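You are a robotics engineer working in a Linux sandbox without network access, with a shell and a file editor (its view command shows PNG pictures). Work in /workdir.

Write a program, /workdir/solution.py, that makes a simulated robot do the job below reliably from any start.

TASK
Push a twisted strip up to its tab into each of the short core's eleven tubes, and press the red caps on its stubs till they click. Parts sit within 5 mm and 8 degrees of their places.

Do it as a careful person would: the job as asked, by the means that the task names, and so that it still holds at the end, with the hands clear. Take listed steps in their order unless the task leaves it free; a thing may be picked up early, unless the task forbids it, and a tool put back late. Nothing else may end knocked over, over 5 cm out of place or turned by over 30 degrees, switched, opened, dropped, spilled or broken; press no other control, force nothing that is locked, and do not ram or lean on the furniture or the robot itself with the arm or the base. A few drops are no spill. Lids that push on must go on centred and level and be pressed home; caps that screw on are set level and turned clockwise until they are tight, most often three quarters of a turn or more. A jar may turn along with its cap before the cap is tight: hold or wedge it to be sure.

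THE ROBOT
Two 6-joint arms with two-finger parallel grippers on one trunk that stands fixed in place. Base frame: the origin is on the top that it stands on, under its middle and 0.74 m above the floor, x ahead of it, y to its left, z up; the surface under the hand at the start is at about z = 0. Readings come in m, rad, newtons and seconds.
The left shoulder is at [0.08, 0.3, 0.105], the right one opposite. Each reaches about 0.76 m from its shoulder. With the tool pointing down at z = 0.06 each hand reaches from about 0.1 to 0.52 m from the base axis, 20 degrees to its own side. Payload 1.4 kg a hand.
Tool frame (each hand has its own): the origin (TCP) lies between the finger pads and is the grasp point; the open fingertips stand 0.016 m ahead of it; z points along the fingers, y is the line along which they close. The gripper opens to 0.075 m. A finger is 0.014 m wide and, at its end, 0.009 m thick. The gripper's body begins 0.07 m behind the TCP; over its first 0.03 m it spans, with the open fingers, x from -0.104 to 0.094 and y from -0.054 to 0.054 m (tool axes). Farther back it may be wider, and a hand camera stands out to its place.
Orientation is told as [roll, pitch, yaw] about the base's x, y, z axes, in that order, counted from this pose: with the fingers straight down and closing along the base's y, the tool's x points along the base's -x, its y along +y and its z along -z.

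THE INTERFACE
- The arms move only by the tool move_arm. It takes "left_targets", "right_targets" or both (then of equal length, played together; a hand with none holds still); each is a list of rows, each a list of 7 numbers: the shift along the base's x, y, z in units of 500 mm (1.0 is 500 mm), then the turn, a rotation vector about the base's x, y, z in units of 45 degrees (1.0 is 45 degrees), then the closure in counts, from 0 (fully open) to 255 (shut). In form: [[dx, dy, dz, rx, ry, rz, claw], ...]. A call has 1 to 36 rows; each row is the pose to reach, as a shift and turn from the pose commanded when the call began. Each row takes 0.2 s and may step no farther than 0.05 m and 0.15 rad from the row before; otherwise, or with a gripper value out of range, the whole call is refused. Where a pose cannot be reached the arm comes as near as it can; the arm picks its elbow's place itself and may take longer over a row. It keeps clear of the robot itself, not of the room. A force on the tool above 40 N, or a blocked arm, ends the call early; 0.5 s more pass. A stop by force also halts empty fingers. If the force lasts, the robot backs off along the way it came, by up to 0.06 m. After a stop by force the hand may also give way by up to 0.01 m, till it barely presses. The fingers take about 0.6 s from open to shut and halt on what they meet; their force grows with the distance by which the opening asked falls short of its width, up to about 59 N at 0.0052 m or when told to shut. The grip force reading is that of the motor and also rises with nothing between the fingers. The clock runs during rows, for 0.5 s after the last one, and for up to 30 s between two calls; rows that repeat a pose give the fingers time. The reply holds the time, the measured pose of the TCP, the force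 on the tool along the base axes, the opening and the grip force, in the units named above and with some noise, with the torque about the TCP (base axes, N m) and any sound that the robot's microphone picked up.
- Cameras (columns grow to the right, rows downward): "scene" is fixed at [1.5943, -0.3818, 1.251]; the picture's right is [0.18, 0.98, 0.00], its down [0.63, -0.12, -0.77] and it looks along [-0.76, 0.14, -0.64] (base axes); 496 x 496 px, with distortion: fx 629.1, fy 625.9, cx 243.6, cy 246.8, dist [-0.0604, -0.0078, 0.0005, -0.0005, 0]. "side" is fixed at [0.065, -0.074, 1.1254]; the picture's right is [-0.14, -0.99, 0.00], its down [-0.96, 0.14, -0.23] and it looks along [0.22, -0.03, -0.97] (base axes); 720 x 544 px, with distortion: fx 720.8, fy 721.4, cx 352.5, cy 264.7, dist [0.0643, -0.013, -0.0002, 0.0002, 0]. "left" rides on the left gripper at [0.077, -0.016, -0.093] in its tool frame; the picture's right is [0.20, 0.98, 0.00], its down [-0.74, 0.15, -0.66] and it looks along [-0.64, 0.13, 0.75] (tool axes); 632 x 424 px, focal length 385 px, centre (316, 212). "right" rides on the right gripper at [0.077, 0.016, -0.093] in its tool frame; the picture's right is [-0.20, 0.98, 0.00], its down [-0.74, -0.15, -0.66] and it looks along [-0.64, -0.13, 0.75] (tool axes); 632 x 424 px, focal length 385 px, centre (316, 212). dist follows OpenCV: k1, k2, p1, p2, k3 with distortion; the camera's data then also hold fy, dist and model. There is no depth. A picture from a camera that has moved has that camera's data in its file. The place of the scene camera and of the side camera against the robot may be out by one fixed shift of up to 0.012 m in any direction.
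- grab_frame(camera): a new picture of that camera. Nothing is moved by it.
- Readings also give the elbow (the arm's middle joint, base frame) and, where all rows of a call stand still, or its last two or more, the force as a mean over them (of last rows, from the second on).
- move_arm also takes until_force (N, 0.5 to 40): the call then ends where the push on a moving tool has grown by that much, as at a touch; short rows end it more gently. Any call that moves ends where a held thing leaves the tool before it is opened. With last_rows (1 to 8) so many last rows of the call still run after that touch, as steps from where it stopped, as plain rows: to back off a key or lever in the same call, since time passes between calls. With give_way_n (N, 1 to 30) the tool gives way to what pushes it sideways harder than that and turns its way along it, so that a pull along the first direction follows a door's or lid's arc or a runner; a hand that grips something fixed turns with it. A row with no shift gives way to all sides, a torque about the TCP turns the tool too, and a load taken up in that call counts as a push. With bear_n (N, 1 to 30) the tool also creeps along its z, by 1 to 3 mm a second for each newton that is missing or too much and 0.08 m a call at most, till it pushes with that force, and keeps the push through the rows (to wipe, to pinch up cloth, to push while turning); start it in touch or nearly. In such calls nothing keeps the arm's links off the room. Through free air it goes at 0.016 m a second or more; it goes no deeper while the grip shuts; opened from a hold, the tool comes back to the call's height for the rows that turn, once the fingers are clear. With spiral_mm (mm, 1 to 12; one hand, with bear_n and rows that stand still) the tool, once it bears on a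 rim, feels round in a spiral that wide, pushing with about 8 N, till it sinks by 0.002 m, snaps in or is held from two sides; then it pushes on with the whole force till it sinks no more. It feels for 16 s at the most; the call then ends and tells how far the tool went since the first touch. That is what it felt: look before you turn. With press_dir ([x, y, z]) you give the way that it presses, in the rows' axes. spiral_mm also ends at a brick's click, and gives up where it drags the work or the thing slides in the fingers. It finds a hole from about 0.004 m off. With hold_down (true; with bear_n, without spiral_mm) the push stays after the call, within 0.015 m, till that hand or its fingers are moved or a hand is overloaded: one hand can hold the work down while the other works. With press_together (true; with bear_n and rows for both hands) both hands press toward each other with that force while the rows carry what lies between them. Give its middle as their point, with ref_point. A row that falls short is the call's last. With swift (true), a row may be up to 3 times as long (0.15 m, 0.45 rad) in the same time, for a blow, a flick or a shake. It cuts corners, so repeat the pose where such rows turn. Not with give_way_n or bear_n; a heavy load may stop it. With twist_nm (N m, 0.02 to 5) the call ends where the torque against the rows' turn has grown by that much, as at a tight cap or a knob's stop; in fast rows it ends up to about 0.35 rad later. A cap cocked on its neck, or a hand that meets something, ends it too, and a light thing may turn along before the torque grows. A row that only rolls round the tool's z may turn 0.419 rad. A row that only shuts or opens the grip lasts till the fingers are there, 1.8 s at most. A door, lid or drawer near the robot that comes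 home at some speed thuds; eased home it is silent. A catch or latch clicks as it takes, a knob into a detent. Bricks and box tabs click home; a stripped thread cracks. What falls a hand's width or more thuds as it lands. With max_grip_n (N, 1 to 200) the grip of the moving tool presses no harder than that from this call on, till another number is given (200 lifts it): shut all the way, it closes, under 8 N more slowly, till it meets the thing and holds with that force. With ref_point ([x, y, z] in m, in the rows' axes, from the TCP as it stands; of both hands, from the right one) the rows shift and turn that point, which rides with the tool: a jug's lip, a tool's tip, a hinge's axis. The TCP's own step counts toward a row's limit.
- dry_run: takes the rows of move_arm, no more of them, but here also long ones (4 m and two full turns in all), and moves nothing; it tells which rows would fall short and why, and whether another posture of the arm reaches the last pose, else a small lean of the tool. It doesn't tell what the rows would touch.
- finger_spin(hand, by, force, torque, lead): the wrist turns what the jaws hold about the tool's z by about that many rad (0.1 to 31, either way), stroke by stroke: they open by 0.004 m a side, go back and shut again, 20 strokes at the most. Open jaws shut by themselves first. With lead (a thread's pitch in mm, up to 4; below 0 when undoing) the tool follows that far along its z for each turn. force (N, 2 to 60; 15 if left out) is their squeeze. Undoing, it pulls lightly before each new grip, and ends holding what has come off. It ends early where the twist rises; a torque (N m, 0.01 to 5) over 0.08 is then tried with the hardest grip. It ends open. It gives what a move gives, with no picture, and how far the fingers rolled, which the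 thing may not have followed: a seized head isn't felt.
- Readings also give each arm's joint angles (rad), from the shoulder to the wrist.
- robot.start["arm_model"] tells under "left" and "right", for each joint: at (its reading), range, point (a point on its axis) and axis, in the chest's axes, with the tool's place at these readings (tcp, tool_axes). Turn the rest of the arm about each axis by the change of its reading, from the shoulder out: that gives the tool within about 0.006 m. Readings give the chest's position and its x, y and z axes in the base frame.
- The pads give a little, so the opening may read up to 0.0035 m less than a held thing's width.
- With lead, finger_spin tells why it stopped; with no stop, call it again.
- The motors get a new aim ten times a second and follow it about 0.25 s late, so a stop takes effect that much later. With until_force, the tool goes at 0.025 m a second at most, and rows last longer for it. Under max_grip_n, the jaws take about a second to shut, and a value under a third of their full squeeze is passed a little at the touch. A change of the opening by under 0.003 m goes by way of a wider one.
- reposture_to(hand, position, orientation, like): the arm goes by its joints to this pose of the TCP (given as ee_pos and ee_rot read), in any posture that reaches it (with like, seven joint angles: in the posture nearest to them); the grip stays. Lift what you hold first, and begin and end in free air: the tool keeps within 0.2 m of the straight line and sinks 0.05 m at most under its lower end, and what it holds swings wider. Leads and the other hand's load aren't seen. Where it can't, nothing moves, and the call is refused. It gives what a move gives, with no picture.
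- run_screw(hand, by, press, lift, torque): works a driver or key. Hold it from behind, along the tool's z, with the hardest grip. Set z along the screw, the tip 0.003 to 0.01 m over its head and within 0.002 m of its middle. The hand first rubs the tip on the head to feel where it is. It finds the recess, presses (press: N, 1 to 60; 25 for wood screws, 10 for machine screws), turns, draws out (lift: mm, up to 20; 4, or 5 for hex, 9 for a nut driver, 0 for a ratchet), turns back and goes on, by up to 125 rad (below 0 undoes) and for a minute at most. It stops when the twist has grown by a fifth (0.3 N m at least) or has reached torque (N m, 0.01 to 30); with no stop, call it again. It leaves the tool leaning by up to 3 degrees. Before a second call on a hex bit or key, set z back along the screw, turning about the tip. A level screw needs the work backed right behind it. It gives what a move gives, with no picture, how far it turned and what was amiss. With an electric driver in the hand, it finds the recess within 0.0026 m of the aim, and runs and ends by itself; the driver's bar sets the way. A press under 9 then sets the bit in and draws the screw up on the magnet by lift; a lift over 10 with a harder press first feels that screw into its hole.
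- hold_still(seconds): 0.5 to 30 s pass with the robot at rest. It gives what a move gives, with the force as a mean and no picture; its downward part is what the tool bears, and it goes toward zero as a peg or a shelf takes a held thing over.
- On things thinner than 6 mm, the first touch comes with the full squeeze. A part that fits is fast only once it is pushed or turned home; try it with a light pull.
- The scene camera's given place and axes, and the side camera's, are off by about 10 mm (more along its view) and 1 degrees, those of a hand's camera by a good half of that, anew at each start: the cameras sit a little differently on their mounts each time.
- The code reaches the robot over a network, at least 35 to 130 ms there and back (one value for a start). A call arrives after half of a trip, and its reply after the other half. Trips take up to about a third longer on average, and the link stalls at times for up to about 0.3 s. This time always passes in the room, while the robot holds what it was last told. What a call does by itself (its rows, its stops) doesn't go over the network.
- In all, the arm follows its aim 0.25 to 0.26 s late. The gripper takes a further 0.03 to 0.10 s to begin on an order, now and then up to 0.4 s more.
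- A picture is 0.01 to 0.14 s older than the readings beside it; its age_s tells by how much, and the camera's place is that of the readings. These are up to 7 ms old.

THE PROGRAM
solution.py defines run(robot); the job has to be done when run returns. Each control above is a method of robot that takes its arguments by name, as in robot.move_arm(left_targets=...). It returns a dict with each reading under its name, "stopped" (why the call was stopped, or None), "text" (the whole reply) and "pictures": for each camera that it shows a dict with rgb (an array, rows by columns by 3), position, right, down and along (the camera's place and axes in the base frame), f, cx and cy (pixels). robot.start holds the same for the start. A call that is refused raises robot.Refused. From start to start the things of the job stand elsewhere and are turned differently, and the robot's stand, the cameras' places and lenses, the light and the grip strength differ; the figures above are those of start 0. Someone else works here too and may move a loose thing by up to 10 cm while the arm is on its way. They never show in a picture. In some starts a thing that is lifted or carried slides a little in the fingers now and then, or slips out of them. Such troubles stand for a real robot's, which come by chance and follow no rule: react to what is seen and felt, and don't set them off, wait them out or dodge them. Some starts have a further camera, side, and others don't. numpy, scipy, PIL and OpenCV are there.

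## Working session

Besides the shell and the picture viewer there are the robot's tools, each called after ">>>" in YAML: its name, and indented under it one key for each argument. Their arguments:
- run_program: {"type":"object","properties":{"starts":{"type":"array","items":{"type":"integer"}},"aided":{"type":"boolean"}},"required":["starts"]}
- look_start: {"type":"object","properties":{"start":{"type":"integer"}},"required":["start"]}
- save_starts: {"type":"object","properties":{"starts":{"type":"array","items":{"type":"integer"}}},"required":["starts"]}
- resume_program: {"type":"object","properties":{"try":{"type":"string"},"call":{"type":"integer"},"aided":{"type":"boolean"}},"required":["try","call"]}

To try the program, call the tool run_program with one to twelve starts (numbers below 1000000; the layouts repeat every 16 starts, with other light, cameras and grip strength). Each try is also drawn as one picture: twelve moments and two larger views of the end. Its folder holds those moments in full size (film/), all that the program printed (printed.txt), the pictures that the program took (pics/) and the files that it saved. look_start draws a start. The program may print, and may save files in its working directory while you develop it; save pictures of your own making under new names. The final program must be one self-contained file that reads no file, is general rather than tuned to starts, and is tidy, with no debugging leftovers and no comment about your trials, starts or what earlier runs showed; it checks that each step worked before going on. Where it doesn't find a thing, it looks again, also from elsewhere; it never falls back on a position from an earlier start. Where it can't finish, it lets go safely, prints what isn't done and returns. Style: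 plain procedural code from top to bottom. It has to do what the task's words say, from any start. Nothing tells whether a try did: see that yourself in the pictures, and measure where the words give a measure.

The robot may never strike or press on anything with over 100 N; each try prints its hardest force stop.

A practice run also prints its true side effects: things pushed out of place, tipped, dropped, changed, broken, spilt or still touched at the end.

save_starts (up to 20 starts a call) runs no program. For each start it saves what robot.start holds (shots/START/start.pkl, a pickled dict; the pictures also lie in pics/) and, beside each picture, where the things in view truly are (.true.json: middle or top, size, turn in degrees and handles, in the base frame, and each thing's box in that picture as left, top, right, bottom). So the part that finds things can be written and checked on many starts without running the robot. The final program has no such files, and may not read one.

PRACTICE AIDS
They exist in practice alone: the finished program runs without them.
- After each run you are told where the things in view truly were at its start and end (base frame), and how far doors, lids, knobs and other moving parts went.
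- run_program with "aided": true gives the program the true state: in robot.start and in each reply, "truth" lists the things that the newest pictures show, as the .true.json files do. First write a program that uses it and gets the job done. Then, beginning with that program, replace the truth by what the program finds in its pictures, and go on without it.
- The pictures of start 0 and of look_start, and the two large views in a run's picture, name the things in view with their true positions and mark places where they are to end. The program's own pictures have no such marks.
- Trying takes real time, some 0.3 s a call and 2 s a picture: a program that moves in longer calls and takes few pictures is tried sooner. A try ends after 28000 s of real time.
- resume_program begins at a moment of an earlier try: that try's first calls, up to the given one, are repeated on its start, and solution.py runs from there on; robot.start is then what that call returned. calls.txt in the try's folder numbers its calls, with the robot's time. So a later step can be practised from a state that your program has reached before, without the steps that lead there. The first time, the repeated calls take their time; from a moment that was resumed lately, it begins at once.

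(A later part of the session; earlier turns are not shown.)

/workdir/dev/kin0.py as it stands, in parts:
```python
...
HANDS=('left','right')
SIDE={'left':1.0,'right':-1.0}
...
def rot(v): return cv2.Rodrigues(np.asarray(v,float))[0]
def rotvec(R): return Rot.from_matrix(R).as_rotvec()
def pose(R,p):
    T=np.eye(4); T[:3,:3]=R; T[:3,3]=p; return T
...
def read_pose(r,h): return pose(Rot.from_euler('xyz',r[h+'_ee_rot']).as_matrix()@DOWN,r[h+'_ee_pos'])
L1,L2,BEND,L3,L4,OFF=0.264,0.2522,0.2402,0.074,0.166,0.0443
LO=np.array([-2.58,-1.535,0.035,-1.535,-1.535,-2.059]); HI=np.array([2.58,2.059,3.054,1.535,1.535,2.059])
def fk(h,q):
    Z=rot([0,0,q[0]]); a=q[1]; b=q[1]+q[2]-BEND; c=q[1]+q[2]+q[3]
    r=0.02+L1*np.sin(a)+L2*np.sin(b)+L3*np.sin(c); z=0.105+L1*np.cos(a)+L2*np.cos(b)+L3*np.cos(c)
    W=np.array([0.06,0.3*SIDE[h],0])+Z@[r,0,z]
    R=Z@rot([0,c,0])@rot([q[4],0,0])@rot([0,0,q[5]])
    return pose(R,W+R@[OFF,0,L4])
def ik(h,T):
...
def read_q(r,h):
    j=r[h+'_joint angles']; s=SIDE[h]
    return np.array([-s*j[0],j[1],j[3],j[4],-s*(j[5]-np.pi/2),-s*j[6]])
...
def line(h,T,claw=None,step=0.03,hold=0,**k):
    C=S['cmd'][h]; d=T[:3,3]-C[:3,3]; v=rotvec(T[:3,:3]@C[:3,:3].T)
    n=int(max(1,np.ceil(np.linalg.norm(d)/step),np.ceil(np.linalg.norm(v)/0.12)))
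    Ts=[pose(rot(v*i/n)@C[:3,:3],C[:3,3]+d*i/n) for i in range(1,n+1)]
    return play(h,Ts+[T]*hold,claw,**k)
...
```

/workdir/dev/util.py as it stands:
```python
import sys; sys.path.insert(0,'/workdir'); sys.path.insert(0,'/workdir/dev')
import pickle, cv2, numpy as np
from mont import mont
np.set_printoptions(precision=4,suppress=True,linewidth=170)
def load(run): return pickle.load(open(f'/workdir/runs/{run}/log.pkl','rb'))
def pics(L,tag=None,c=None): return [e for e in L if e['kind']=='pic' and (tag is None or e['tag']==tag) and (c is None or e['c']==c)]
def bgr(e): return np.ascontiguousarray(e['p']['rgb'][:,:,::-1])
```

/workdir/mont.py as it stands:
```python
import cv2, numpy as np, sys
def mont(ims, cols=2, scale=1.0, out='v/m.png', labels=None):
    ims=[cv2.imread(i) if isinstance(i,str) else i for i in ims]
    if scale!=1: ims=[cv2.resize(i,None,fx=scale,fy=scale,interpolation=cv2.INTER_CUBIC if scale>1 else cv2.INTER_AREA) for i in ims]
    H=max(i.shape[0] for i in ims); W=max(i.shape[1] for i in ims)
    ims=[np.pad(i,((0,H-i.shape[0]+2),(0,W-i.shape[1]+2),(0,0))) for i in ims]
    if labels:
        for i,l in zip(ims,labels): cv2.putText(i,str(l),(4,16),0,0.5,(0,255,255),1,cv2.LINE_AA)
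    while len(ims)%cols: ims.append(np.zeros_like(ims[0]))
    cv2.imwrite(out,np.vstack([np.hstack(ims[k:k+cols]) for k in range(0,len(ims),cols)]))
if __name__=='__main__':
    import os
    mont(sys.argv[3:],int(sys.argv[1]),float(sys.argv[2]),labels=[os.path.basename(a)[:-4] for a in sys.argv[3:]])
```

View /workdir/v/m.png

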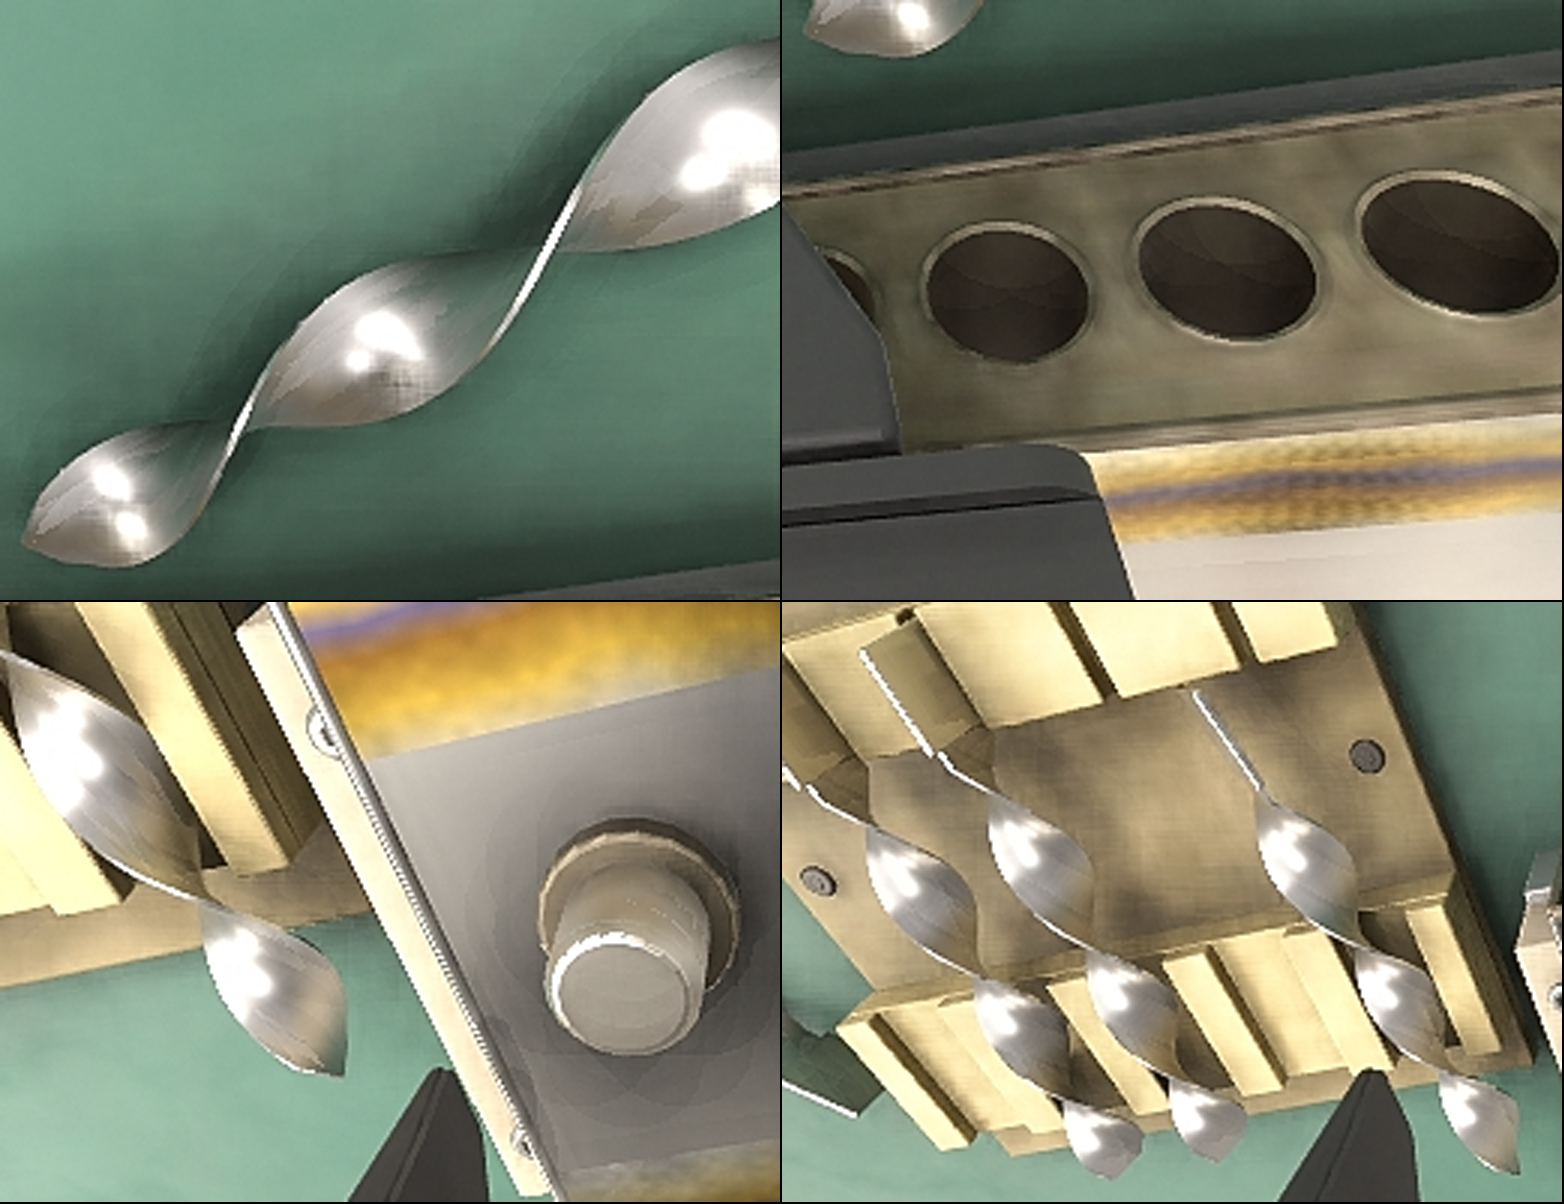

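```bash
cd /workdir/dev; cat > core0.py <<'EOF'
from util import *
from kin0 import *
from scipy.ndimage import map_coordinates
from scipy.optimize import least_squares
def cam_pose(p):
    u,_,vt=np.linalg.svd(np.c_[p['right'],p['down'],p['along']]); return pose(u@vt,p['position'])
def proj(p,Tco,X):
    Y=X@Tco[:3,:3].T+Tco[:3,3]; return Y[...,:2]/Y[...,2:]*p['f']+[p['cx'],p['cy']]
def inv(T): return pose(T[:3,:3].T,-T[:3,:3].T@T[:3,3])
def blobs(p):
    g=cv2.GaussianBlur(p['rgb'].astype(np.float32).mean(2),(0,0),1.0)
    out=[]
    for th in np.geomspace(10,130,22):
        cs,_=cv2.findContours((g<th).astype(np.uint8),cv2.RETR_LIST,cv2.CHAIN_APPROX_NONE)
        for c in cs:
            if not 20<len(c)<300: continue
            A=cv2.contourArea(c,True)
            if A>-35: continue
            (x,y),(a,b),an=cv2.fitEllipse(c)
            if abs(-A/(np.pi*a*b/4)-1)>0.04 or b>4*a: continue
            d=(c[:,0]-[x,y])@np.array([[np.cos(np.radians(an)),-np.sin(np.radians(an))],[np.sin(np.radians(an)),np.cos(np.radians(an))]])/[a/2,b/2]
            if np.std(np.hypot(*d.T))*a/2>0.45+0.01*a: continue
            out.append((x,y,a,b))
    res=[]
    for o in out[::-1]:
        if all(np.hypot(o[0]-r[0],o[1]-r[1])>r[2]/2 for r in res): res.append(o)
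    return np.array(res)
PITCH=0.027; RH=0.0100; ZH=0.035
def chain(p):
    B=blobs(p); T=cam_pose(p)
    if len(B)<4: return []
    d=np.c_[(B[:,:2]-[p['cx'],p['cy']])/p['f'],np.ones(len(B))]@T[:3,:3].T
    s=(ZH-T[2,3])/d[:,2]; X=(T[:3,3]+d*s[:,None])[:,:2]
    size=B[:,3]*s/p['f']; ok=(s>0)&(size>0.012)&(size<0.032); B,X=B[ok],X[ok]
    best=[]
    for i in range(len(B)):
        for j in range(len(B)):
            v=X[j]-X[i]
            if not(0.018<np.linalg.norm(v)<0.038 and v[1]<-abs(v[0])): continue
            c=[i,j]
            while True:
                e=np.linalg.norm(X-(2*X[c[-1]]-X[c[-2]]),axis=1)
                if e.min()>0.005: break
                c.append(e.argmin())
            if len(c)>len(best): best=c
    return B[best,:2],X[best]
def holes(pitch=PITCH): return np.c_[np.zeros(11),(5-np.arange(11))*pitch,np.zeros(11)]
def step(T,x): return T@pose(rot(x[3:6]),x[:3])
def refine(p,Tco,pitch=PITCH,rh=RH,free=False):
    g=np.log(cv2.GaussianBlur(p['rgb'].astype(np.float32).mean(2),(0,0),0.7)+25)
    a=np.arange(32)*2*np.pi/32; ring=np.c_[0*a,np.cos(a),np.sin(a)]; tang=np.c_[0*a,-np.sin(a),np.cos(a)]
    for it,w in enumerate([5,4,3,2,2,2]):
        X=(holes(pitch)[:,None]+rh*ring).reshape(-1,3); u=proj(p,Tco,X); t=proj(p,Tco,X+1e-4*np.tile(tang,(11,1)))-u
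        n=np.c_[t[:,1],-t[:,0]]; n/=np.linalg.norm(n,axis=1)[:,None]
        n*=np.sign(np.sum(n*(u-np.repeat(proj(p,Tco,holes(pitch)),32,0)),1))[:,None]
        s=np.arange(-w-0.5,w+0.6,0.25); Q=u[:,None]+s[None,:,None]*n[:,None]
        I=map_coordinates(g,[Q[...,1],Q[...,0]],order=1,mode='nearest'); G=I[:,4:]-I[:,:-4]
        wt=np.clip(G-0.5*G.max(1,keepdims=True),0,None)+1e-9; off=(wt*s[2:-2]).sum(1)/wt.sum(1); st=G.max(1)
        ok=st>0.04; m=u+off[:,None]*n
        def f(x):
            X=(holes(pitch)[:,None]+(rh+(x[6] if free else 0))*ring).reshape(-1,3)
            return np.sum((proj(p,step(Tco,x),X)-m)*n,1)[ok]
        r=least_squares(f,np.zeros(7),loss='soft_l1',f_scale=0.4,x_scale=[1e-3]*3+[1e-2]*3+[1e-3]); Tco=step(Tco,r.x); rh+=r.x[6]*free
    return Tco,rh,np.median(np.abs(r.fun)),ok.mean()
def first(p):
    c=chain(p)
    if len(c)==0 or len(c[0])!=11: return None
    uv,X=c; T0=inv(cam_pose(p))@pose(np.eye(3),[*X.mean(0),ZH])
    r=least_squares(lambda x:np.r_[(proj(p,step(T0,x),holes())-uv).ravel(),x[4]*30],np.zeros(6))
    return step(T0,r.x)
if __name__=='__main__':
    out={}
    for run in sys.argv[1:]:
        out[run]=[]
        for i,e in enumerate(pics(load(run),'core')):
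            p=e['p']; T=first(p)
            if T is None: continue
            T,rh,res,ok=refine(p,T,free=True); W=cam_pose(p)@T
            print(run,i,e['c'],W[:3,3],np.degrees(rotvec(W[:3,:3])).round(1),'r %.2f res %.2f ok %.2f'%(rh*1000,res,ok),read_q(e['r'],e['c']).round(2))
            out[run].append((i,T))
    pickle.dump(out,open('corefit.pkl','wb'))
EOF
python3 core0.py 003_start0 003_start4 003_start9
```

```text
003_start0 0 left [ 0.3606 -0.0949  0.0414] [ 2.4 -2.1  0. ] r 9.32 res 0.23 ok 1.00 [-0.76 -0.33  2.17  0.61  0.19 -0.07]
003_start0 1 left [ 0.3633 -0.0969  0.044 ] [ 2.3 -2.  -0.2] r 9.48 res 0.22 ok 1.00 [-0.73 -0.05  1.87  0.73  0.31 -0.41]
003_start0 2 left [ 0.3682 -0.0982  0.0513] [ 2.7 -1.7 -0.7] r 9.65 res 0.11 ok 1.00 [-1.19  0.28  1.44  1.04 -0.42 -1.18]
003_start0 4 left [ 0.3644 -0.0969  0.0451] [ 2.6 -1.6 -0.1] r 9.52 res 0.26 ok 1.00 [-1.01 -0.12  1.98  0.64 -0.14 -0.48]
003_start0 7 left [ 0.3633 -0.0977  0.0463] [ 2.  -2.  -1.4] r 9.46 res 0.11 ok 1.00 [-0.7   0.52  0.97  1.4   0.31 -0.81]
003_start0 10 left [ 0.3619 -0.0946  0.0491] [ 2.7 -3.4 -0.8] r 9.46 res 0.22 ok 1.00 [-1.07  0.09  1.42  1.2  -0.14 -0.09]
003_start0 12 left [ 0.3663 -0.096   0.0519] [ 2.4 -3.4 -1.2] r 9.55 res 0.11 ok 1.00 [-1.1   0.38  0.98  1.46 -0.15 -1.  ]
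003_start0 13 left [ 0.3603 -0.0908  0.0449] [ 2.7 -2.9 -0.4] r 9.23 res 0.20 ok 1.00 [-0.9  -0.14  1.71  1.07  0.02  0.24]
003_start0 17 right [ 0.3578 -0.0982  0.0442] [ 1.6 -0.4  2. ] r 9.90 res 0.09 ok 1.00 [ 0.44 -0.24  1.77  1.24 -0.19  0.38]
003_start0 19 right [ 0.3617 -0.1024  0.0514] [ 0.7 -2.8  1.3] r 9.78 res 0.14 ok 1.00 [-0.34 -0.56  2.17  1.33 -0.71 -1.24]Traceback (most recent call last):
  File "/workdir/dev/core0.py", line 76, in <module>
    p=e['p']; T=first(p)
                ~~~~~^^^
  File "/workdir/dev/core0.py", line 66, in first
    c=chain(p)
  File "/workdir/dev/core0.py", line 30, in chain
    B=blobs(p); T=cam_pose(p)
  File "/workdir/dev/core0.py", line 20, in blobs
    if abs(-A/(np.pi*a*b/4)-1)>0.04 or b>4*a: continue
           ~~^^~~~~~~~~~~~~
ZeroDivisionError: float division by zero
```

```bash
cd /workdir/dev; sed -i 's|if abs(-A/(np.pi\*a\*b/4)-1)>0.04 or b>4\*a: continue|if b>=4*a or abs(-A/(np.pi*a*b/4)-1)>0.04: continue|' core0.py; python3 core0.py 003_start0 003_start4 003_start9 | tail -n +9 | cut -c5-
```

```text
start0 17 right [ 0.3578 -0.0982  0.0442] [ 1.6 -0.4  2. ] r 9.90 res 0.09 ok 1.00 [ 0.44 -0.24  1.77  1.24 -0.19  0.38]
start0 19 right [ 0.3617 -0.1024  0.0514] [ 0.7 -2.8  1.3] r 9.78 res 0.14 ok 1.00 [-0.34 -0.56  2.17  1.33 -0.71 -1.24]
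start0 24 right [ 0.3602 -0.1017  0.0493] [ 0.5 -1.9  1.8] r 9.73 res 0.13 ok 1.00 [-0.17 -0.71  2.33  1.06 -0.58 -1.29]
start0 30 right [ 0.3579 -0.1034  0.0403] [1.5 0.9 1.6] r 9.95 res 0.10 ok 1.00 [0.75 0.26 1.39 1.41 0.24 0.56]
start0 31 right [ 0.3565 -0.1036  0.0406] [1.4 1.1 1.6] r 9.91 res 0.09 ok 1.00 [0.78 0.21 1.41 1.46 0.27 0.7 ]
start4 0 left [ 0.3615 -0.0057  0.0474] [ 1.2 -3.3 -1.5] r 9.72 res 0.15 ok 1.00 [-0.32 -0.5   2.24  0.82  0.46  0.31]
start4 1 left [ 0.3644 -0.0079  0.0469] [ 0.8 -3.1 -1.7] r 9.80 res 0.13 ok 1.00 [-0.4  -0.22  2.    0.88  0.48 -0.11]
start4 4 left [ 0.3694 -0.0107  0.0504] [ 0.2 -2.2 -2.2] r 9.84 res 0.09 ok 1.00 [-0.94  0.36  1.12  1.41 -0.13 -0.7 ]
start4 5 left [ 0.3656 -0.0073  0.0503] [ 0.8 -2.2 -1.2] r 9.84 res 0.16 ok 1.00 [-0.72 -0.42  2.2   0.71  0.04 -0.26]
start4 15 left [ 0.3676 -0.0063  0.0475] [ 0.3 -2.5 -2.1] r 9.77 res 0.09 ok 1.00 [-0.69  0.21  1.27  1.4   0.1  -0.83]
start4 16 right [0.3512 0.0066 0.0591] [ 3.1 -1.1 -0.4] r 9.70 res 0.12 ok 1.00 [1.07 0.25 1.15 1.48 0.24 1.28]
start4 18 right [ 0.3526 -0.0019  0.0668] [ 2.7 -1.9  0.3] r 9.73 res 0.18 ok 1.00 [ 0.54 -0.47  2.13  0.88 -0.24  0.25]
start4 23 right [0.3488 0.0062 0.0531] [ 3.1 -0.1 -0.4] r 9.86 res 0.16 ok 1.00 [1.2  0.45 1.14 1.45 0.52 1.18]
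start4 25 right [0.3557 0.0027 0.0631] [ 3.1 -1.5 -0.3] r 9.75 res 0.10 ok 1.00 [ 0.76 -0.01  1.58  1.17 -0.06  0.68]
start4 26 right [0.3493 0.0063 0.0521] [ 3.1  0.8 -0.3] r 9.82 res 0.13 ok 1.00 [1.18 0.53 1.09 1.47 0.53 0.98]
start9 1 left [0.3553 0.143  0.0509] [-1.6 -0.9  1.4] r 9.79 res 0.17 ok 1.00 [ 0.16 -0.23  1.97  1.28  0.66  0.54]
start9 2 left [0.3543 0.1372 0.0459] [-2.3  0.3  1.2] r 9.87 res 0.11 ok 1.00 [-0.68 -0.52  2.17  0.98 -0.2  -0.7 ]
start9 7 left [0.3538 0.141  0.0497] [-2.  -0.6  0.8] r 9.83 res 0.21 ok 1.00 [-0.02 -0.64  2.28  1.    0.44  0.34]
start9 10 left [0.3543 0.1343 0.0465] [-1.9 -0.6  1.7] r 9.71 res 0.08 ok 1.00 [-0.46  0.13  1.41  1.46  0.1  -0.61]
start9 15 left [0.3517 0.1344 0.0449] [-2.1 -0.8  1.5] r 9.79 res 0.11 ok 1.00 [-0.78 -0.11  1.57  1.45 -0.2  -0.93]
start9 16 right [0.3411 0.1376 0.0539] [2.  0.2 0.1] r 9.72 res 0.15 ok 1.00 [ 0.79 -0.07  1.88  0.7  -0.29 -0.07]
start9 17 right [0.3434 0.136  0.0492] [ 1.9  0.8 -0.3] r 9.77 res 0.17 ok 1.00 [ 1.09 -0.02  1.86  0.71  0.22 -0.14]
start9 21 right [0.3393 0.1522 0.0575] [ 2.4  0.8 -0.4] r 9.86 res 0.09 ok 1.00 [1.03 0.39 1.1  1.25 0.04 0.92]
start9 22 right [0.3389 0.1371 0.0513] [ 1.9  0.1 -0. ] r 9.72 res 0.15 ok 1.00 [ 0.98 -0.35  2.13  0.63 -0.03  0.01]
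start9 25 right [0.3422 0.1347 0.0493] [1.9 0.5 0. ] r 9.67 res 0.17 ok 1.00 [ 1.04 -0.28  2.16  0.55  0.15 -0.27]
start9 30 right [0.3394 0.1481 0.0537] [ 2.4  1.  -0.6] r 9.86 res 0.11 ok 0.98 [1.08 0.61 0.82 1.42 0.16 0.65]
start9 31 right [0.3346 0.1424 0.0579] [ 2.  -0.2  0. ] r 9.67 res 0.12 ok 1.00 [ 0.9  -0.26  1.73  1.09 -0.18  0.34]
```

```bash
cd /workdir/dev; cat > t2.py <<'EOF'
from core0 import *
F=pickle.load(open('corefit.pkl','rb'))
def ortho(p,T,o,u,v,nu,nv,s=0.0003):
    U,V=np.meshgrid(np.arange(nu)*s,np.arange(nv)*s); X=np.array(o)+U[...,None]*u+V[...,None]*v
    q=proj(p,T,X).astype(np.float32); im=cv2.remap(np.ascontiguousarray(p['rgb'][:,:,::-1]),q[...,0],q[...,1],cv2.INTER_CUBIC)
    for k in range(0,nu,100): cv2.line(im,(k,0),(k,8),(0,255,255),1)
    for k in range(0,nv,100): cv2.line(im,(0,k),(8,k),(0,255,255),1)
    return im
if __name__=='__main__':
    ims=[]
    for run,i in [('003_start0',17),('003_start0',30),('003_start9',30)]:
        p=pics(load(run),'core')[i]['p']; T=dict(F[run])[i]
        ims.append(np.vstack([ortho(p,T,[0.15,0.21,0.018],np.array([0,-1,0]),np.array([-1,0,0]),1400,500)[100:],ortho(p,T,[0,0.21,0.018],np.array([0,-1,0]),np.array([0,0,-1]),1400,180)]))
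    mont(ims[:2],1)
EOF
python3 t2.py
```

```text
(no output)
```

View /workdir/dev/v/m.png

```text
The path /workdir/dev/v/m.png does not exist. Please provide a valid path.
```

```bash
cd /workdir/dev; sed -i "s|out='v/m.png'|out='/workdir/v/m.png'|" ../mont.py; python3 t2.py
```

```text
(no output)
```

View /workdir/v/m.png

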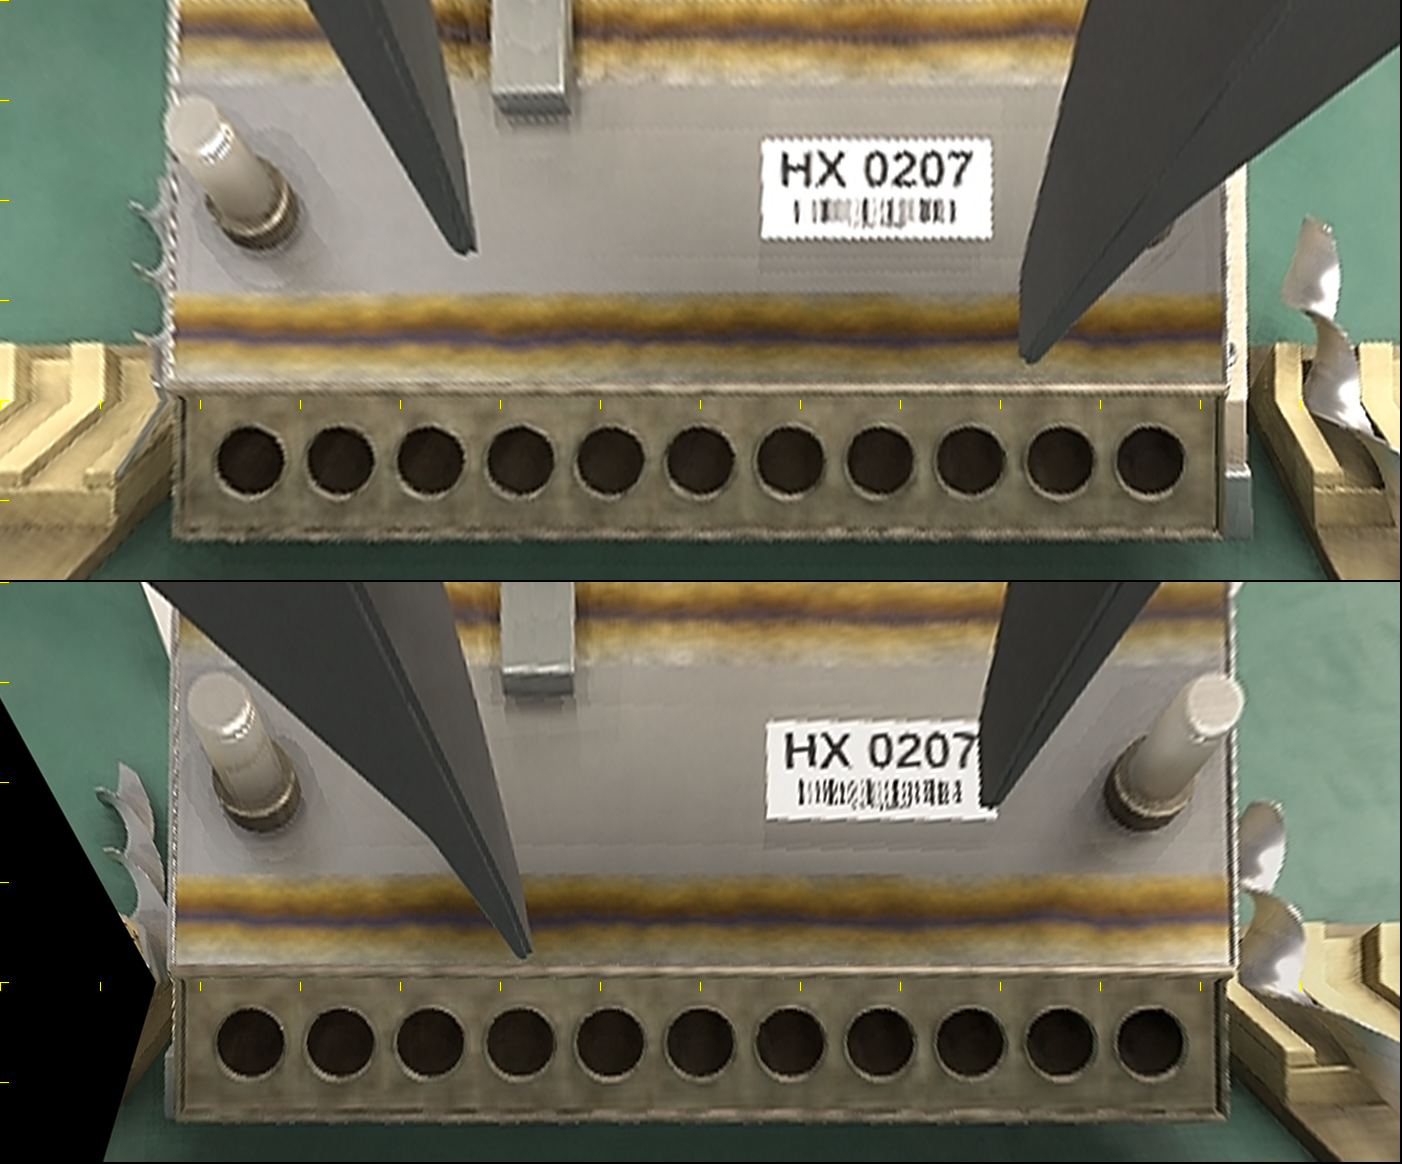

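```bash
cd /workdir/dev; cat > ba0.py <<'EOF'
from core0 import *
from scipy.sparse import lil_matrix
F=pickle.load(open('corefit.pkl','rb'))
A=np.arange(32)*2*np.pi/32
def model(G):
    rh,x0,x1,y0,y1,z=G
    ring=np.c_[0*A,np.cos(A),np.sin(A)]
    X=[(holes()[:,None]+rh*ring).reshape(-1,3)]; N=[np.tile(ring,(11,1))]; T=[np.tile(np.c_[0*A,-np.sin(A),np.cos(A)],(11,1))]
    for a,b,n,k in [((x0,y0),(x0,y1),(1,0),30),((x1,y0),(x1,y1),(-1,0),30),((x0,y0),(x1,y0),(0,1),12),((x0,y1),(x1,y1),(0,-1),12)]:
        s=np.linspace(0.08,0.92,k)[:,None]; X.append(np.c_[np.array(a)+s*(np.array(b)-a),np.full(k,z)]); N.append(np.tile([*n,0],(k,1))); T.append(np.tile([n[1],n[0],0],(k,1)))
    return np.vstack(X),np.vstack(N),np.vstack(T)
def measure(p,Tco,G,w,wl):
    g=cv2.GaussianBlur(p['rgb'].astype(np.float32).mean(2),(0,0),0.7)
    X,N,Tg=model(G); u=proj(p,Tco,X); t=proj(p,Tco,X+1e-4*Tg)-u
    n=np.c_[t[:,1],-t[:,0]]; n/=np.linalg.norm(n,axis=1)[:,None]; n*=np.sign(np.sum(n*(proj(p,Tco,X+1e-4*N)-u),1))[:,None]
    s=np.arange(-wl-0.5,wl+0.6,0.25); Q=u[:,None]+s[None,:,None]*n[:,None]
    I=map_coordinates(g,[Q[...,1],Q[...,0]],order=1,mode='nearest'); D=I[:,4:]-I[:,:-4]; s=s[2:-2]
    D[:352,np.abs(s)>w]=0
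    k=D.argmax(1); st=D.max(1); wt=np.clip(D-0.5*st[:,None],0,None)*(np.abs(s-s[k][:,None])<2)+1e-9; off=(wt*s).sum(1)/wt.sum(1)
    ok=(st>2)&(u[:,0]>5)&(u[:,0]<626)&(u[:,1]>5)&(u[:,1]<418); ok[352:]&=(I[352:].min(1)>70)&(st[352:]>5)
    return u+off[:,None]*n,n,ok
if __name__=='__main__':
    V=[]
    for run in F:
        P=pics(load(run),'core')
        for i,T in F[run]: V.append(dict(run=run,e=P[i],T=T,b=0.0))
    G=np.array([0.0098,0.046,0.073,-0.083,-0.018,0.022])
    for it,(w,wl) in enumerate([(2,6),(2,4),(2,3),(1.5,2),(1.5,2)]):
        M=[measure(v['e']['p'],v['T'],G,w,wl) for v in V]
        def one(v,m,x,g):
            r=np.sum((proj(v['e']['p'],step(v['T'],x),model(g)[0])-m[0])*m[1],1); r[:352]+=v['b']+x[6]*100; return r[m[2]]
        n=len(V); H=np.zeros((6+7*n,6+7*n)); B=np.zeros(6+7*n)
        for sub in range(3):
            H[:]=0;B[:]=0;meds=[]
            for k,(v,m) in enumerate(zip(V,M)):
                r=one(v,m,np.zeros(7),G); J=np.c_[np.array([(one(v,m,np.zeros(7),G+1e-6*e)-r)/1e-6 for e in np.eye(6)]).T,np.array([(one(v,m,1e-6*e,G)-r)/1e-6 for e in np.eye(7)]).T]
                wt=1/(1+(r/0.5)**2); idx=np.r_[0:6,6+7*k:13+7*k]; H[np.ix_(idx,idx)]+=J.T@(J*wt[:,None]); B[idx]+=J.T@(r*wt); meds.append(np.median(abs(r)))
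            x=-np.linalg.solve(H+1e-3*np.eye(len(H)),B); G=G+x[:6]
            for k,v in enumerate(V): v['T']=step(v['T'],x[6+7*k:]); v['b']+=x[12+7*k]*100
        print(G*1000,np.mean(meds))
    for v,m in zip(V,M): v['nl']=m[2][352:].sum()
    print([(v['nl'],round(v['b'],2)) for v in V])
    pickle.dump([dict(run=v['run'],c=v['e']['c'],r=v['e']['r'],cam=cam_pose(v['e']['p']),T=v['T'],nl=v['nl']) for v in V],open('ba0.pkl','wb'))
EOF
python3 ba0.py | sed 's/np.int64//g;s/np.float64//g'
cat > kfit.py <<'EOF'
from core0 import *
V=pickle.load(open('ba0.pkl','rb'))
def mount(v): return inv(read_pose(v['r'],v['c']))@v['cam']
for c in HANDS: print(np.mean([mount(v) for v in V if v['c']==c],0), np.std([mount(v) for v in V if v['c']==c],0).max())
def lever(h,q):
    a=q[1]; b=q[1]+q[2]-BEND; c=q[1]+q[2]+q[3]
    t3=0.8*0.14*np.sin(c)*1.0; t2=t3+L2*np.sin(b)*1.6; t1=t2+L1*np.sin(a)*3.0
    return np.array([0,t1,t2,t3,0,0])*9.81
for sag in (0,1):
  runs=sorted({v['run'] for v in V})
  def f(x,show=False):
    out=[]; sc=1+x[0]; zc=0.035+x[1]; k=np.r_[0,x[2:5],0,0]*sag
    for i,run in enumerate(runs):
        y=x[5+27*i:5+27*(i+1)]; C=pose(rot([0,0,y[2]]),[0.36+y[0],y[1],zc])
        for j,c in enumerate(HANDS):
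            z=y[3+12*j:15+12*j]
            for v in V:
                if v['run']!=run or v['c']!=c: continue
                R=read_pose(v['r'],c); q=ik(c,R); q=read_q(v['r'],c) if q is None else q
                cam=step(fk(c,q+z[:6]+k*lever(c,q))@inv(fk(c,q))@v['cam'],z[6:])
                T=v['T'].copy(); T[:3,3]*=sc; E=inv(C)@cam@T
                out+=[E[:3,3]/0.0005,rotvec(E[:3,:3])/0.004]
                if show: print(run,c,(E[:3,3]*1000).round(1),np.degrees(rotvec(E[:3,:3])).round(2),v['nl'])
            out+=[z[:6]/0.04,z[6:9]/0.004,z[9:]/0.008]
            if show: print(run,c,'dq',np.degrees(z[:6]).round(1),'mount',(z[6:9]*1000).round(1),np.degrees(z[9:]).round(2),y[:3])
    if show: print('scale',sc,'z',zc,'k',k)
    return np.concatenate(out+[x[2:5]])
  r=least_squares(f,np.zeros(5+27*len(runs)),loss='soft_l1'); print('cost',r.cost)
f(r.x,True)
EOF
python3 kfit.py | cut -c5-
```

```text
[ 10.1496  45.8358  74.9443 -86.8263 -19.0819  20.7093] 0.13278227422623143
[ 10.1572  45.8071  74.9885 -86.9149 -19.0873  20.6832] 0.12715766615232454
[ 10.1548  45.8328  75.0374 -86.919  -19.0857  20.6323] 0.12595756873177805
[ 10.1597  45.8699  75.0655 -86.9201 -19.0805  20.5746] 0.12189271955511809
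[ 10.16    45.8672  75.0662 -86.9195 -19.0803  20.579 ] 0.12296613456876845
[((38), (-0.22)), ((51), (-0.42)), ((77), (-0.39)), ((73), (-0.44)), ((80), (-0.42)), ((84), (-0.46)), ((84), (-0.43)), ((25), (-0.46)), ((84), (-0.11)), ((84), (-0.18)), ((84), (-0.18)), ((73), (-0.11)), ((84), (-0.11)), ((52), (-0.2)), ((84), (-0.18)), ((84), (-0.17)), ((69), (-0.14)), ((77), (-0.2)), ((84), (-0.31)), ((84), (-0.3)), ((84), (-0.2)), ((84), (-0.31)), ((84), (-0.21)), ((84), (-0.22)), ((65), (-0.14)), ((83), (-0.19)), ((68), (-0.29)), ((68), (-0.24)), ((71), (-0.24)), ((84), (-0.23)), ((84), (-0.18)), ((84), (-0.22)), ((84), (-0.24)), ((78), (-0.19)), ((84), (-0.22))]
.2038 -0.7378 -0.6435  0.0774]
.979   0.1537  0.1338 -0.0161]
.0002 -0.6573  0.7536 -0.0936]
.      0.      0.      1.    ]] 0.000975281568228145
.2016 -0.7387 -0.6431  0.0775]
.9795 -0.1517 -0.1328  0.0162]
.0005 -0.6567  0.7542 -0.0935]
.      0.      0.      1.    ]] 0.0012002723750373294
 63.80035412994509
 62.988579332162615
start0 left [-0.6  0.4  0.1] [-0.02 -4.17  0.09] 38
start0 left [ 0.6  0.3 -0.1] [-0.06  0.03  0.07] 51
start0 left [0.7 0.2 0.2] [ 0.1  -0.07  0.22] 77
start0 left [ 0.3 -0.2 -0.1] [0.01 0.14 0.11] 73
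start0 left [-0.3 -0.6 -0.1] [-0.25  0.23 -0.23] 80
start0 left [-1.1 -0.8  0.3] [ 0.07 -0.01 -0.08] 84
start0 left [-0.4  0.1  0.1] [ 0.04 -0.08 -0.09] 84
start0 left [ 0.8  0.1 -0.3] [-0.06  0.11 -0.04] 25
start0 left dq [-0.3  0.9 -0.3 -1.7  1.7 -1.6] mount [ 3.7  0.3 -6.4] [-0.02  0.03 -0.14] [ 0.0027 -0.1116 -0.0064]
start0 right [-0.   0.6 -1. ] [ 0.11  0.06 -0.09] 84
start0 right [-0.3 -0.3  0.1] [ 0.03 -0.08 -0.08] 84
start0 right [0.1 0.1 0.1] [-0.08 -0.03  0.04] 84
start0 right [ 0.2 -0.1  0.1] [-0.    0.06  0.  ] 73
start0 right [-0.  -0.1  0.2] [-0.04 -0.07  0.08] 84
start0 right dq [-0.5  0.8 -0.7  0.7  1.8  1.4] mount [  0.8   2.8 -11. ] [-0.18 -0.01  0.02] [ 0.0027 -0.1116 -0.0064]
start4 left [-0.2  0.3  0.4] [-0.08 -0.04 -0.15] 52
start4 left [-0.5 -0.6 -0.2] [-0.07 -0.   -0.19] 84
start4 left [ 0.5 -0.   0.1] [ 0.05 -0.06  0.11] 84
start4 left [0.5 0.7 0.1] [ 0.05 -0.02  0.18] 69
start4 left [-0.2 -0.2 -0.3] [-0.01  0.09  0.04] 77
start4 left dq [-0.   1.  -0.4  0.5  1.4 -2.2] mount [  0.9   0.9 -12.4] [0.07 0.4  0.17] [-0.0034 -0.01   -0.0057]
start4 right [ 0.1  0.2 -0.1] [-0.02 -0.04 -0.08] 84
start4 right [-0.4  0.2  0. ] [-0.07  0.03  0.16] 84
start4 right [-0.3 -0.1 -0. ] [-0.   -0.03 -0.05] 84
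start4 right [ 0.8 -0.2 -0.1] [ 0.15  0.09 -0.03] 84
start4 right [ 0.  -0.1  0.2] [-0.03 -0.09  0.02] 84
start4 right dq [-0.3  1.  -0.3  1.4  1.3 -0.8] mount [-1.3 -4.7 -2. ] [ 0.12 -0.41 -0.33] [-0.0034 -0.01   -0.0057]
start9 left [-0.   0.6  0. ] [ 0.05  0.01 -0.03] 84
start9 left [ 0.6  1.  -0.1] [ 0.   -0.08  0.22] 65
start9 left [-0.1 -0.4  0.2] [-0.08  0.02 -0.17] 83
start9 left [-0.3 -0.8 -0. ] [-0.03  0.05 -0.07] 68
start9 left [ 0.  -0.  -0.1] [ 0.01 -0.07  0.  ] 68
start9 left dq [-0.6  0.1  0.5  0.3 -1.1  1.2] mount [ 1.5  6.6 -5. ] [0.03 0.4  0.33] [-0.004   0.1453  0.0014]
start9 right [ 0.   0.  -0.3] [0.14 0.03 0.06] 71
start9 right [ 0.4 -0.1 -0.1] [-0.03 -0.16 -0.05] 84
start9 right [0.4 0.4 0.4] [ 0.03  0.12 -0.07] 84
start9 right [ 0.2 -0.5  0.3] [ 0.01  0.03 -0.09] 84
start9 right [-0.9  0.5  0.1] [ 0.02 -0.13  0.1 ] 84
start9 right [-0.2 -0.1 -0.2] [ 0.07 -0.05  0.02] 78
start9 right [-0.3 -0.1 -0.2] [-0.02  0.1   0.1 ] 84
start9 right dq [ 0.6  1.5 -0.8  1.   1.5 -0.7] mount [-1.7  6.3  5.6] [-0.44 -0.17 -0.11] [-0.004   0.1453  0.0014]
e 1.0327009914637095 z 0.04419148630095088 k [ 0.     -0.0003 -0.0003  0.0021  0.      0.    ]
```

```bash
cd /workdir/dev; cat > t3.py <<'EOF'
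from util import *
from kin0 import *
import kin0
kin0.LO[:]=-9; kin0.HI[:]=9
for run in ['003_start0','003_start4','003_start9']:
    L=load(run)
    for h in HANDS:
        E=[];D=[];prev=None;Q=[];G=[]
        for e in L:
            if e['kind']=='move' and e['h']==h:
                qc=ik(h,e['Ts'][-1]); qr=ik(h,read_pose(e['r'],h)); G.append(qr-read_q(e['r'],h))
                if prev is not None and np.abs(qc-prev).max()>0.05: E.append(qr-qc); D.append(qc-prev); Q.append(qr)
                prev=qc
        E=np.array(E)*1000;D=np.array(D)
        print(run,h,'up',np.array([E[D[:,j]>0.04,j].mean() for j in range(6)]).round(1),'dn',np.array([E[D[:,j]<-0.04,j].mean() for j in range(6)]).round(1),'sd',np.array([E[D[:,j]>0.04,j].std() for j in range(6)]).round(1),np.array([E[D[:,j]<-0.04,j].std() for j in range(6)]).round(1))
        print('   fk diff',(np.mean(G,0)*1000).round(1),(np.std(G,0)*1000).round(1))
print(np.c_[D*1000,E].round(0).astype(int))
print([round(e['real'],1) for e in L if e['kind']=='move'])
EOF
python3 t3.py
```

```text
003_start0 left up [-2.9 -1.1 -5.3  0.8 -3.7 -2.8] dn [-1.7  4.2 -0.6  0.7  2.4  3.2] sd [3.2 2.6 8.9 4.1 2.8 2.4] [4.  7.4 6.4 5.8 1.1 3.8]
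   fk diff [ 0.1  1.3 -0.9 -0.7  0.4  0.1] [1.  1.2 1.9 1.8 1.  1.3]
003_start0 right up [-1.2 -4.2  1.9 -4.3 -5.8 -5.2] dn [ 0.9  0.8 -0.4  3.6  4.3  4.3] sd [6.6 4.7 3.3 4.9 3.2 6.2] [6.9 2.7 7.9 7.3 4.1 8.1]
   fk diff [ 0.2  1.1 -0.1 -1.3  0.4  0.8] [1.5 1.  1.  1.3 1.1 1.8]
003_start4 left up [-1.1 -2.8 -0.6 -3.1 -2.8 -2.7] dn [0.7 1.1 3.6 2.  4.4 3. ] sd [2.2 3.2 3.  4.1 2.6 3.5] [1.8 3.1 5.1 3.4 2.8 2.2]
   fk diff [ 0.   1.  -0.5 -0.8 -0.  -0.1] [1.2 1.  1.2 0.7 1.1 1.1]
003_start4 right up [ 0.2 -0.9 -0.9 -0.4 -2.4 -3.5] dn [ 2.7  1.1 -0.1  0.2  5.   3.9] sd [2.3 3.1 2.6 3.8 2.3 3.2] [3.4 2.6 4.4 2.5 3.4 4.3]
   fk diff [ 0.   1.1 -0.4 -0.9 -0.  -0.5] [1.4 0.8 1.1 1.3 1.  1.2]
003_start9 left up [-0.7 -2.9  0.8 -5.5 -1.8 -3.3] dn [ 0.7 -1.6  2.4 -0.4  2.9  2.5] sd [3.3 2.3 2.6 2.9 3.6 3.5] [1.6 2.  3.1 1.6 2.8 2.7]
   fk diff [ 0.   0.7  0.3 -1.6 -0.1 -0. ] [1.4 0.8 1.1 0.8 0.9 1.7]
003_start9 right up [-0.2 -2.  -2.4 -2.7 -2.8 -2.5] dn [0.  2.2 3.7 3.  2.3 3.9] sd [1.6 4.2 2.7 5.5 2.  3.9] [1.  2.6 8.3 1.8 2.1 2.5]
   fk diff [ 0.2  1.8 -1.4 -0.5  0.   0.4] [0.9 0.9 0.9 1.1 1.2 1. ]
[[  940   206    16  -679  -264    76    -2     2    -1     3    -1     2]
 [  300    51   -21     8   510   -82     0    -1    -1     1    -4     6]
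 [ -196   439  -817   617  -311  1273    -1    -5     7    -9     1    -7]
 [  311  -666   856  -453   372 -1461     1     5    -5     5     0     9]
 [ -124   900 -1083   571   -22   977    -1    -9    13   -10    -1    -6]
 [  -54  -264   280  -195  -221   293     1     5    -1     2     1    -7]
 [  -55  -740  1035  -623   -67  -920    -1     1     1     0     2     2]
 [   52   672  -602    89   127   216     2    -3     4    -5     0     2]
 [  319  -521   405   139   389  -519    -1     2    -1    -3    -4     7]
 [ -305   -81   224  -311  -339    16    -1     2    -4     2     3     2]
 [  -44   582 -1121   899  -102  -166    -1     5   -11     7     0     2]
 [  346  -271   618  -412   476    34    -2     0    -4     4    -5    -1]
 [ -567  -220   427  -499  -835   104     2    -2     2     1     5     2]
 [  484   540  -946   930   794  -245     0    -1    -1     1    -4     4]
 [ -186   262  -335   -31  -326  1206     1    -5    12    -7     5    -2]
 [ -174  -880   925  -347  -343  -321     1     5    -3     5     5     1]
 [-1046    -9   138   296   162  -479     0     7    -7     1    -3     2]]
[1.6, 1.2, 1.3, 1.4, 1.4, 1.3, 1.3, 1.4, 1.9, 1.2, 1.4, 1.9, 2.5, 1.8, 1.2, 2.3, 1.5, 3.2, 2.1, 2.1, 2.5, 2.9, 3.1, 1.3, 1.4, 2.0, 1.1, 2.5, 2.6, 1.9, 1.1, 1.9, 1.4, 1.8, 1.1, 1.4, 1.0, 1.8, 1.9, 2.3, 1.2, 1.7]
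```

```bash
cd /workdir/dev; cat >> kin0.py <<'EOF'
def mount0(h):
    s=SIDE[h]
    u,_,vt=np.linalg.svd(np.array([[0.2027*s,0.979,0],[-0.738,0.153*s,-0.657],[-0.643,0.133*s,0.754]]).T)
    return pose(u@vt,[0.0774,-0.0161*s,-0.0935])
def inv(T): return pose(T[:3,:3].T,-T[:3,:3].T@T[:3,3])
def views(h,eye,at,lift=0.15):
    z=np.array(at,float)-eye; z/=np.linalg.norm(z); x=np.cross([0,0,1.0],z+[1e-6,0,0]); x/=np.linalg.norm(x); y=np.cross(z,x); out=[]
    for a in np.arange(-180,180,10):
        T=pose(np.c_[x,y,z]@rot([0,0,np.radians(a)])@rot([-lift,0,0]),eye)@inv(mount0(h)); q=ik(h,T)
        if q is not None: out.append((a,T,q))
    return out
EOF
cat > t4.py <<'EOF'
from util import *
from kin0 import *
for z in (0.3,0.36,0.42):
    print('z',z)
    for x in (0.35,0.3,0.25,0.2,0.15):
        print(x,' | '.join(('%4d..%4d'%(v[0][0],v[-1][0]) if (v:=views('right',np.array([x,y,z]),[x+0.03,y,0])) else '    --    ') for y in np.arange(0.1,-0.61,-0.1)))
EOF
python3 t4.py
```

```text
z 0.3
0.35 -170..  80 | -160..  90 | -150.. 110 | -140.. 120 | -130.. 140 | -110.. 160 |  -90.. 170 | -180.. 170
0.3 -170..  80 | -170..  90 | -160.. 100 | -150.. 120 | -130.. 150 | -110.. 170 | -180.. 170 | -180.. 170
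0.25 -180..  70 | -180..  80 | -170.. 100 | -160.. 130 | -140.. 160 | -180.. 170 | -180.. 170 | -180.. 170
0.2 -180.. 170 | -180.. 170 | -180.. 170 |   90.. 130 |     --     | -180..-110 | -180.. 170 | -180.. 170
0.15 -180.. 170 | -180.. 170 | -180.. 170 |     --     |     --     |     --     | -180.. -50 | -180.. -30
z 0.36
0.35   80..  80 |   80..  90 | -150.. 110 | -140.. 120 | -130.. 140 | -110.. 160 |  -90.. 170 | -180.. 170
0.3   70..  80 | -170..  90 | -160.. 100 | -150.. 120 | -130.. 150 | -110.. 170 | -180.. 170 | -180.. 170
0.25   60..  70 | -180..  80 | -170.. 100 |  110.. 130 |  160.. 160 | -180.. 170 | -180.. 170 | -180.. -60
0.2   60.. 170 |   60.. 170 |   80.. 170 |     --     |     --     |     --     | -170.. -80 | -170.. -60
0.15   50..  60 |   50.. 160 |   80..  90 |     --     |     --     |     --     | -150..-140 | -160.. -50
z 0.42
0.35     --     |     --     |  100.. 110 |  120.. 120 |  140.. 140 |  160.. 160 |  170.. 170 | -180..-180
0.3     --     |   90..  90 |  100.. 100 |     --     |     --     |  170.. 170 | -180..-180 | -170..-170
0.25     --     |   80..  80 |  100.. 100 |     --     |     --     |     --     |     --     | -160..-160
0.2   70..  70 |   80..  80 |     --     |     --     |     --     |     --     |     --     |     --    
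0.15     --     |   70..  70 |     --     |     --     |     --     |     --     |     --     |     --    
```

```bash
cd /workdir/dev; cat > t5.py <<'EOF'
from util import *
def ortho(p,z=0,s=0.002,x1=0.9,y1=0.9,nx=550,ny=900):
    U,V=np.meshgrid(np.arange(ny)*s,np.arange(nx)*s); X=np.stack([x1-V,y1-U,0*U+z],-1)-p['position']
    Y=X@np.c_[p['right'],p['down'],p['along']]
    q,_=cv2.projectPoints(Y.reshape(-1,3),np.zeros(3),np.zeros(3),np.array([[p['f'],0,p['cx']],[0,p.get('fy',p['f']),p['cy']],[0,0,1]]),np.array(p.get('dist',np.zeros(5))))
    q=q.reshape(nx,ny,2).astype(np.float32); im=cv2.remap(np.ascontiguousarray(p['rgb'][:,:,::-1]),q[...,0],q[...,1],cv2.INTER_LINEAR)
    for k in range(0,ny,50): cv2.line(im,(k,0),(k,nx),(0,255,255) if k==450 else (90,90,0),1)
    for k in range(0,nx,50): cv2.line(im,(0,k),(ny,k),(0,255,255) if k==450 else (90,90,0),1)
    return im
ims=[]
for s,c in [(13,'side'),(11,'side'),(8,'scene'),(9,'scene')]:
    d=pickle.load(open(f'../shots/{s}/start.pkl','rb')); ims.append(ortho(d['pictures'][c]))
mont(ims,2,0.85)
EOF
python3 t5.py
```

```text
(no output)
```

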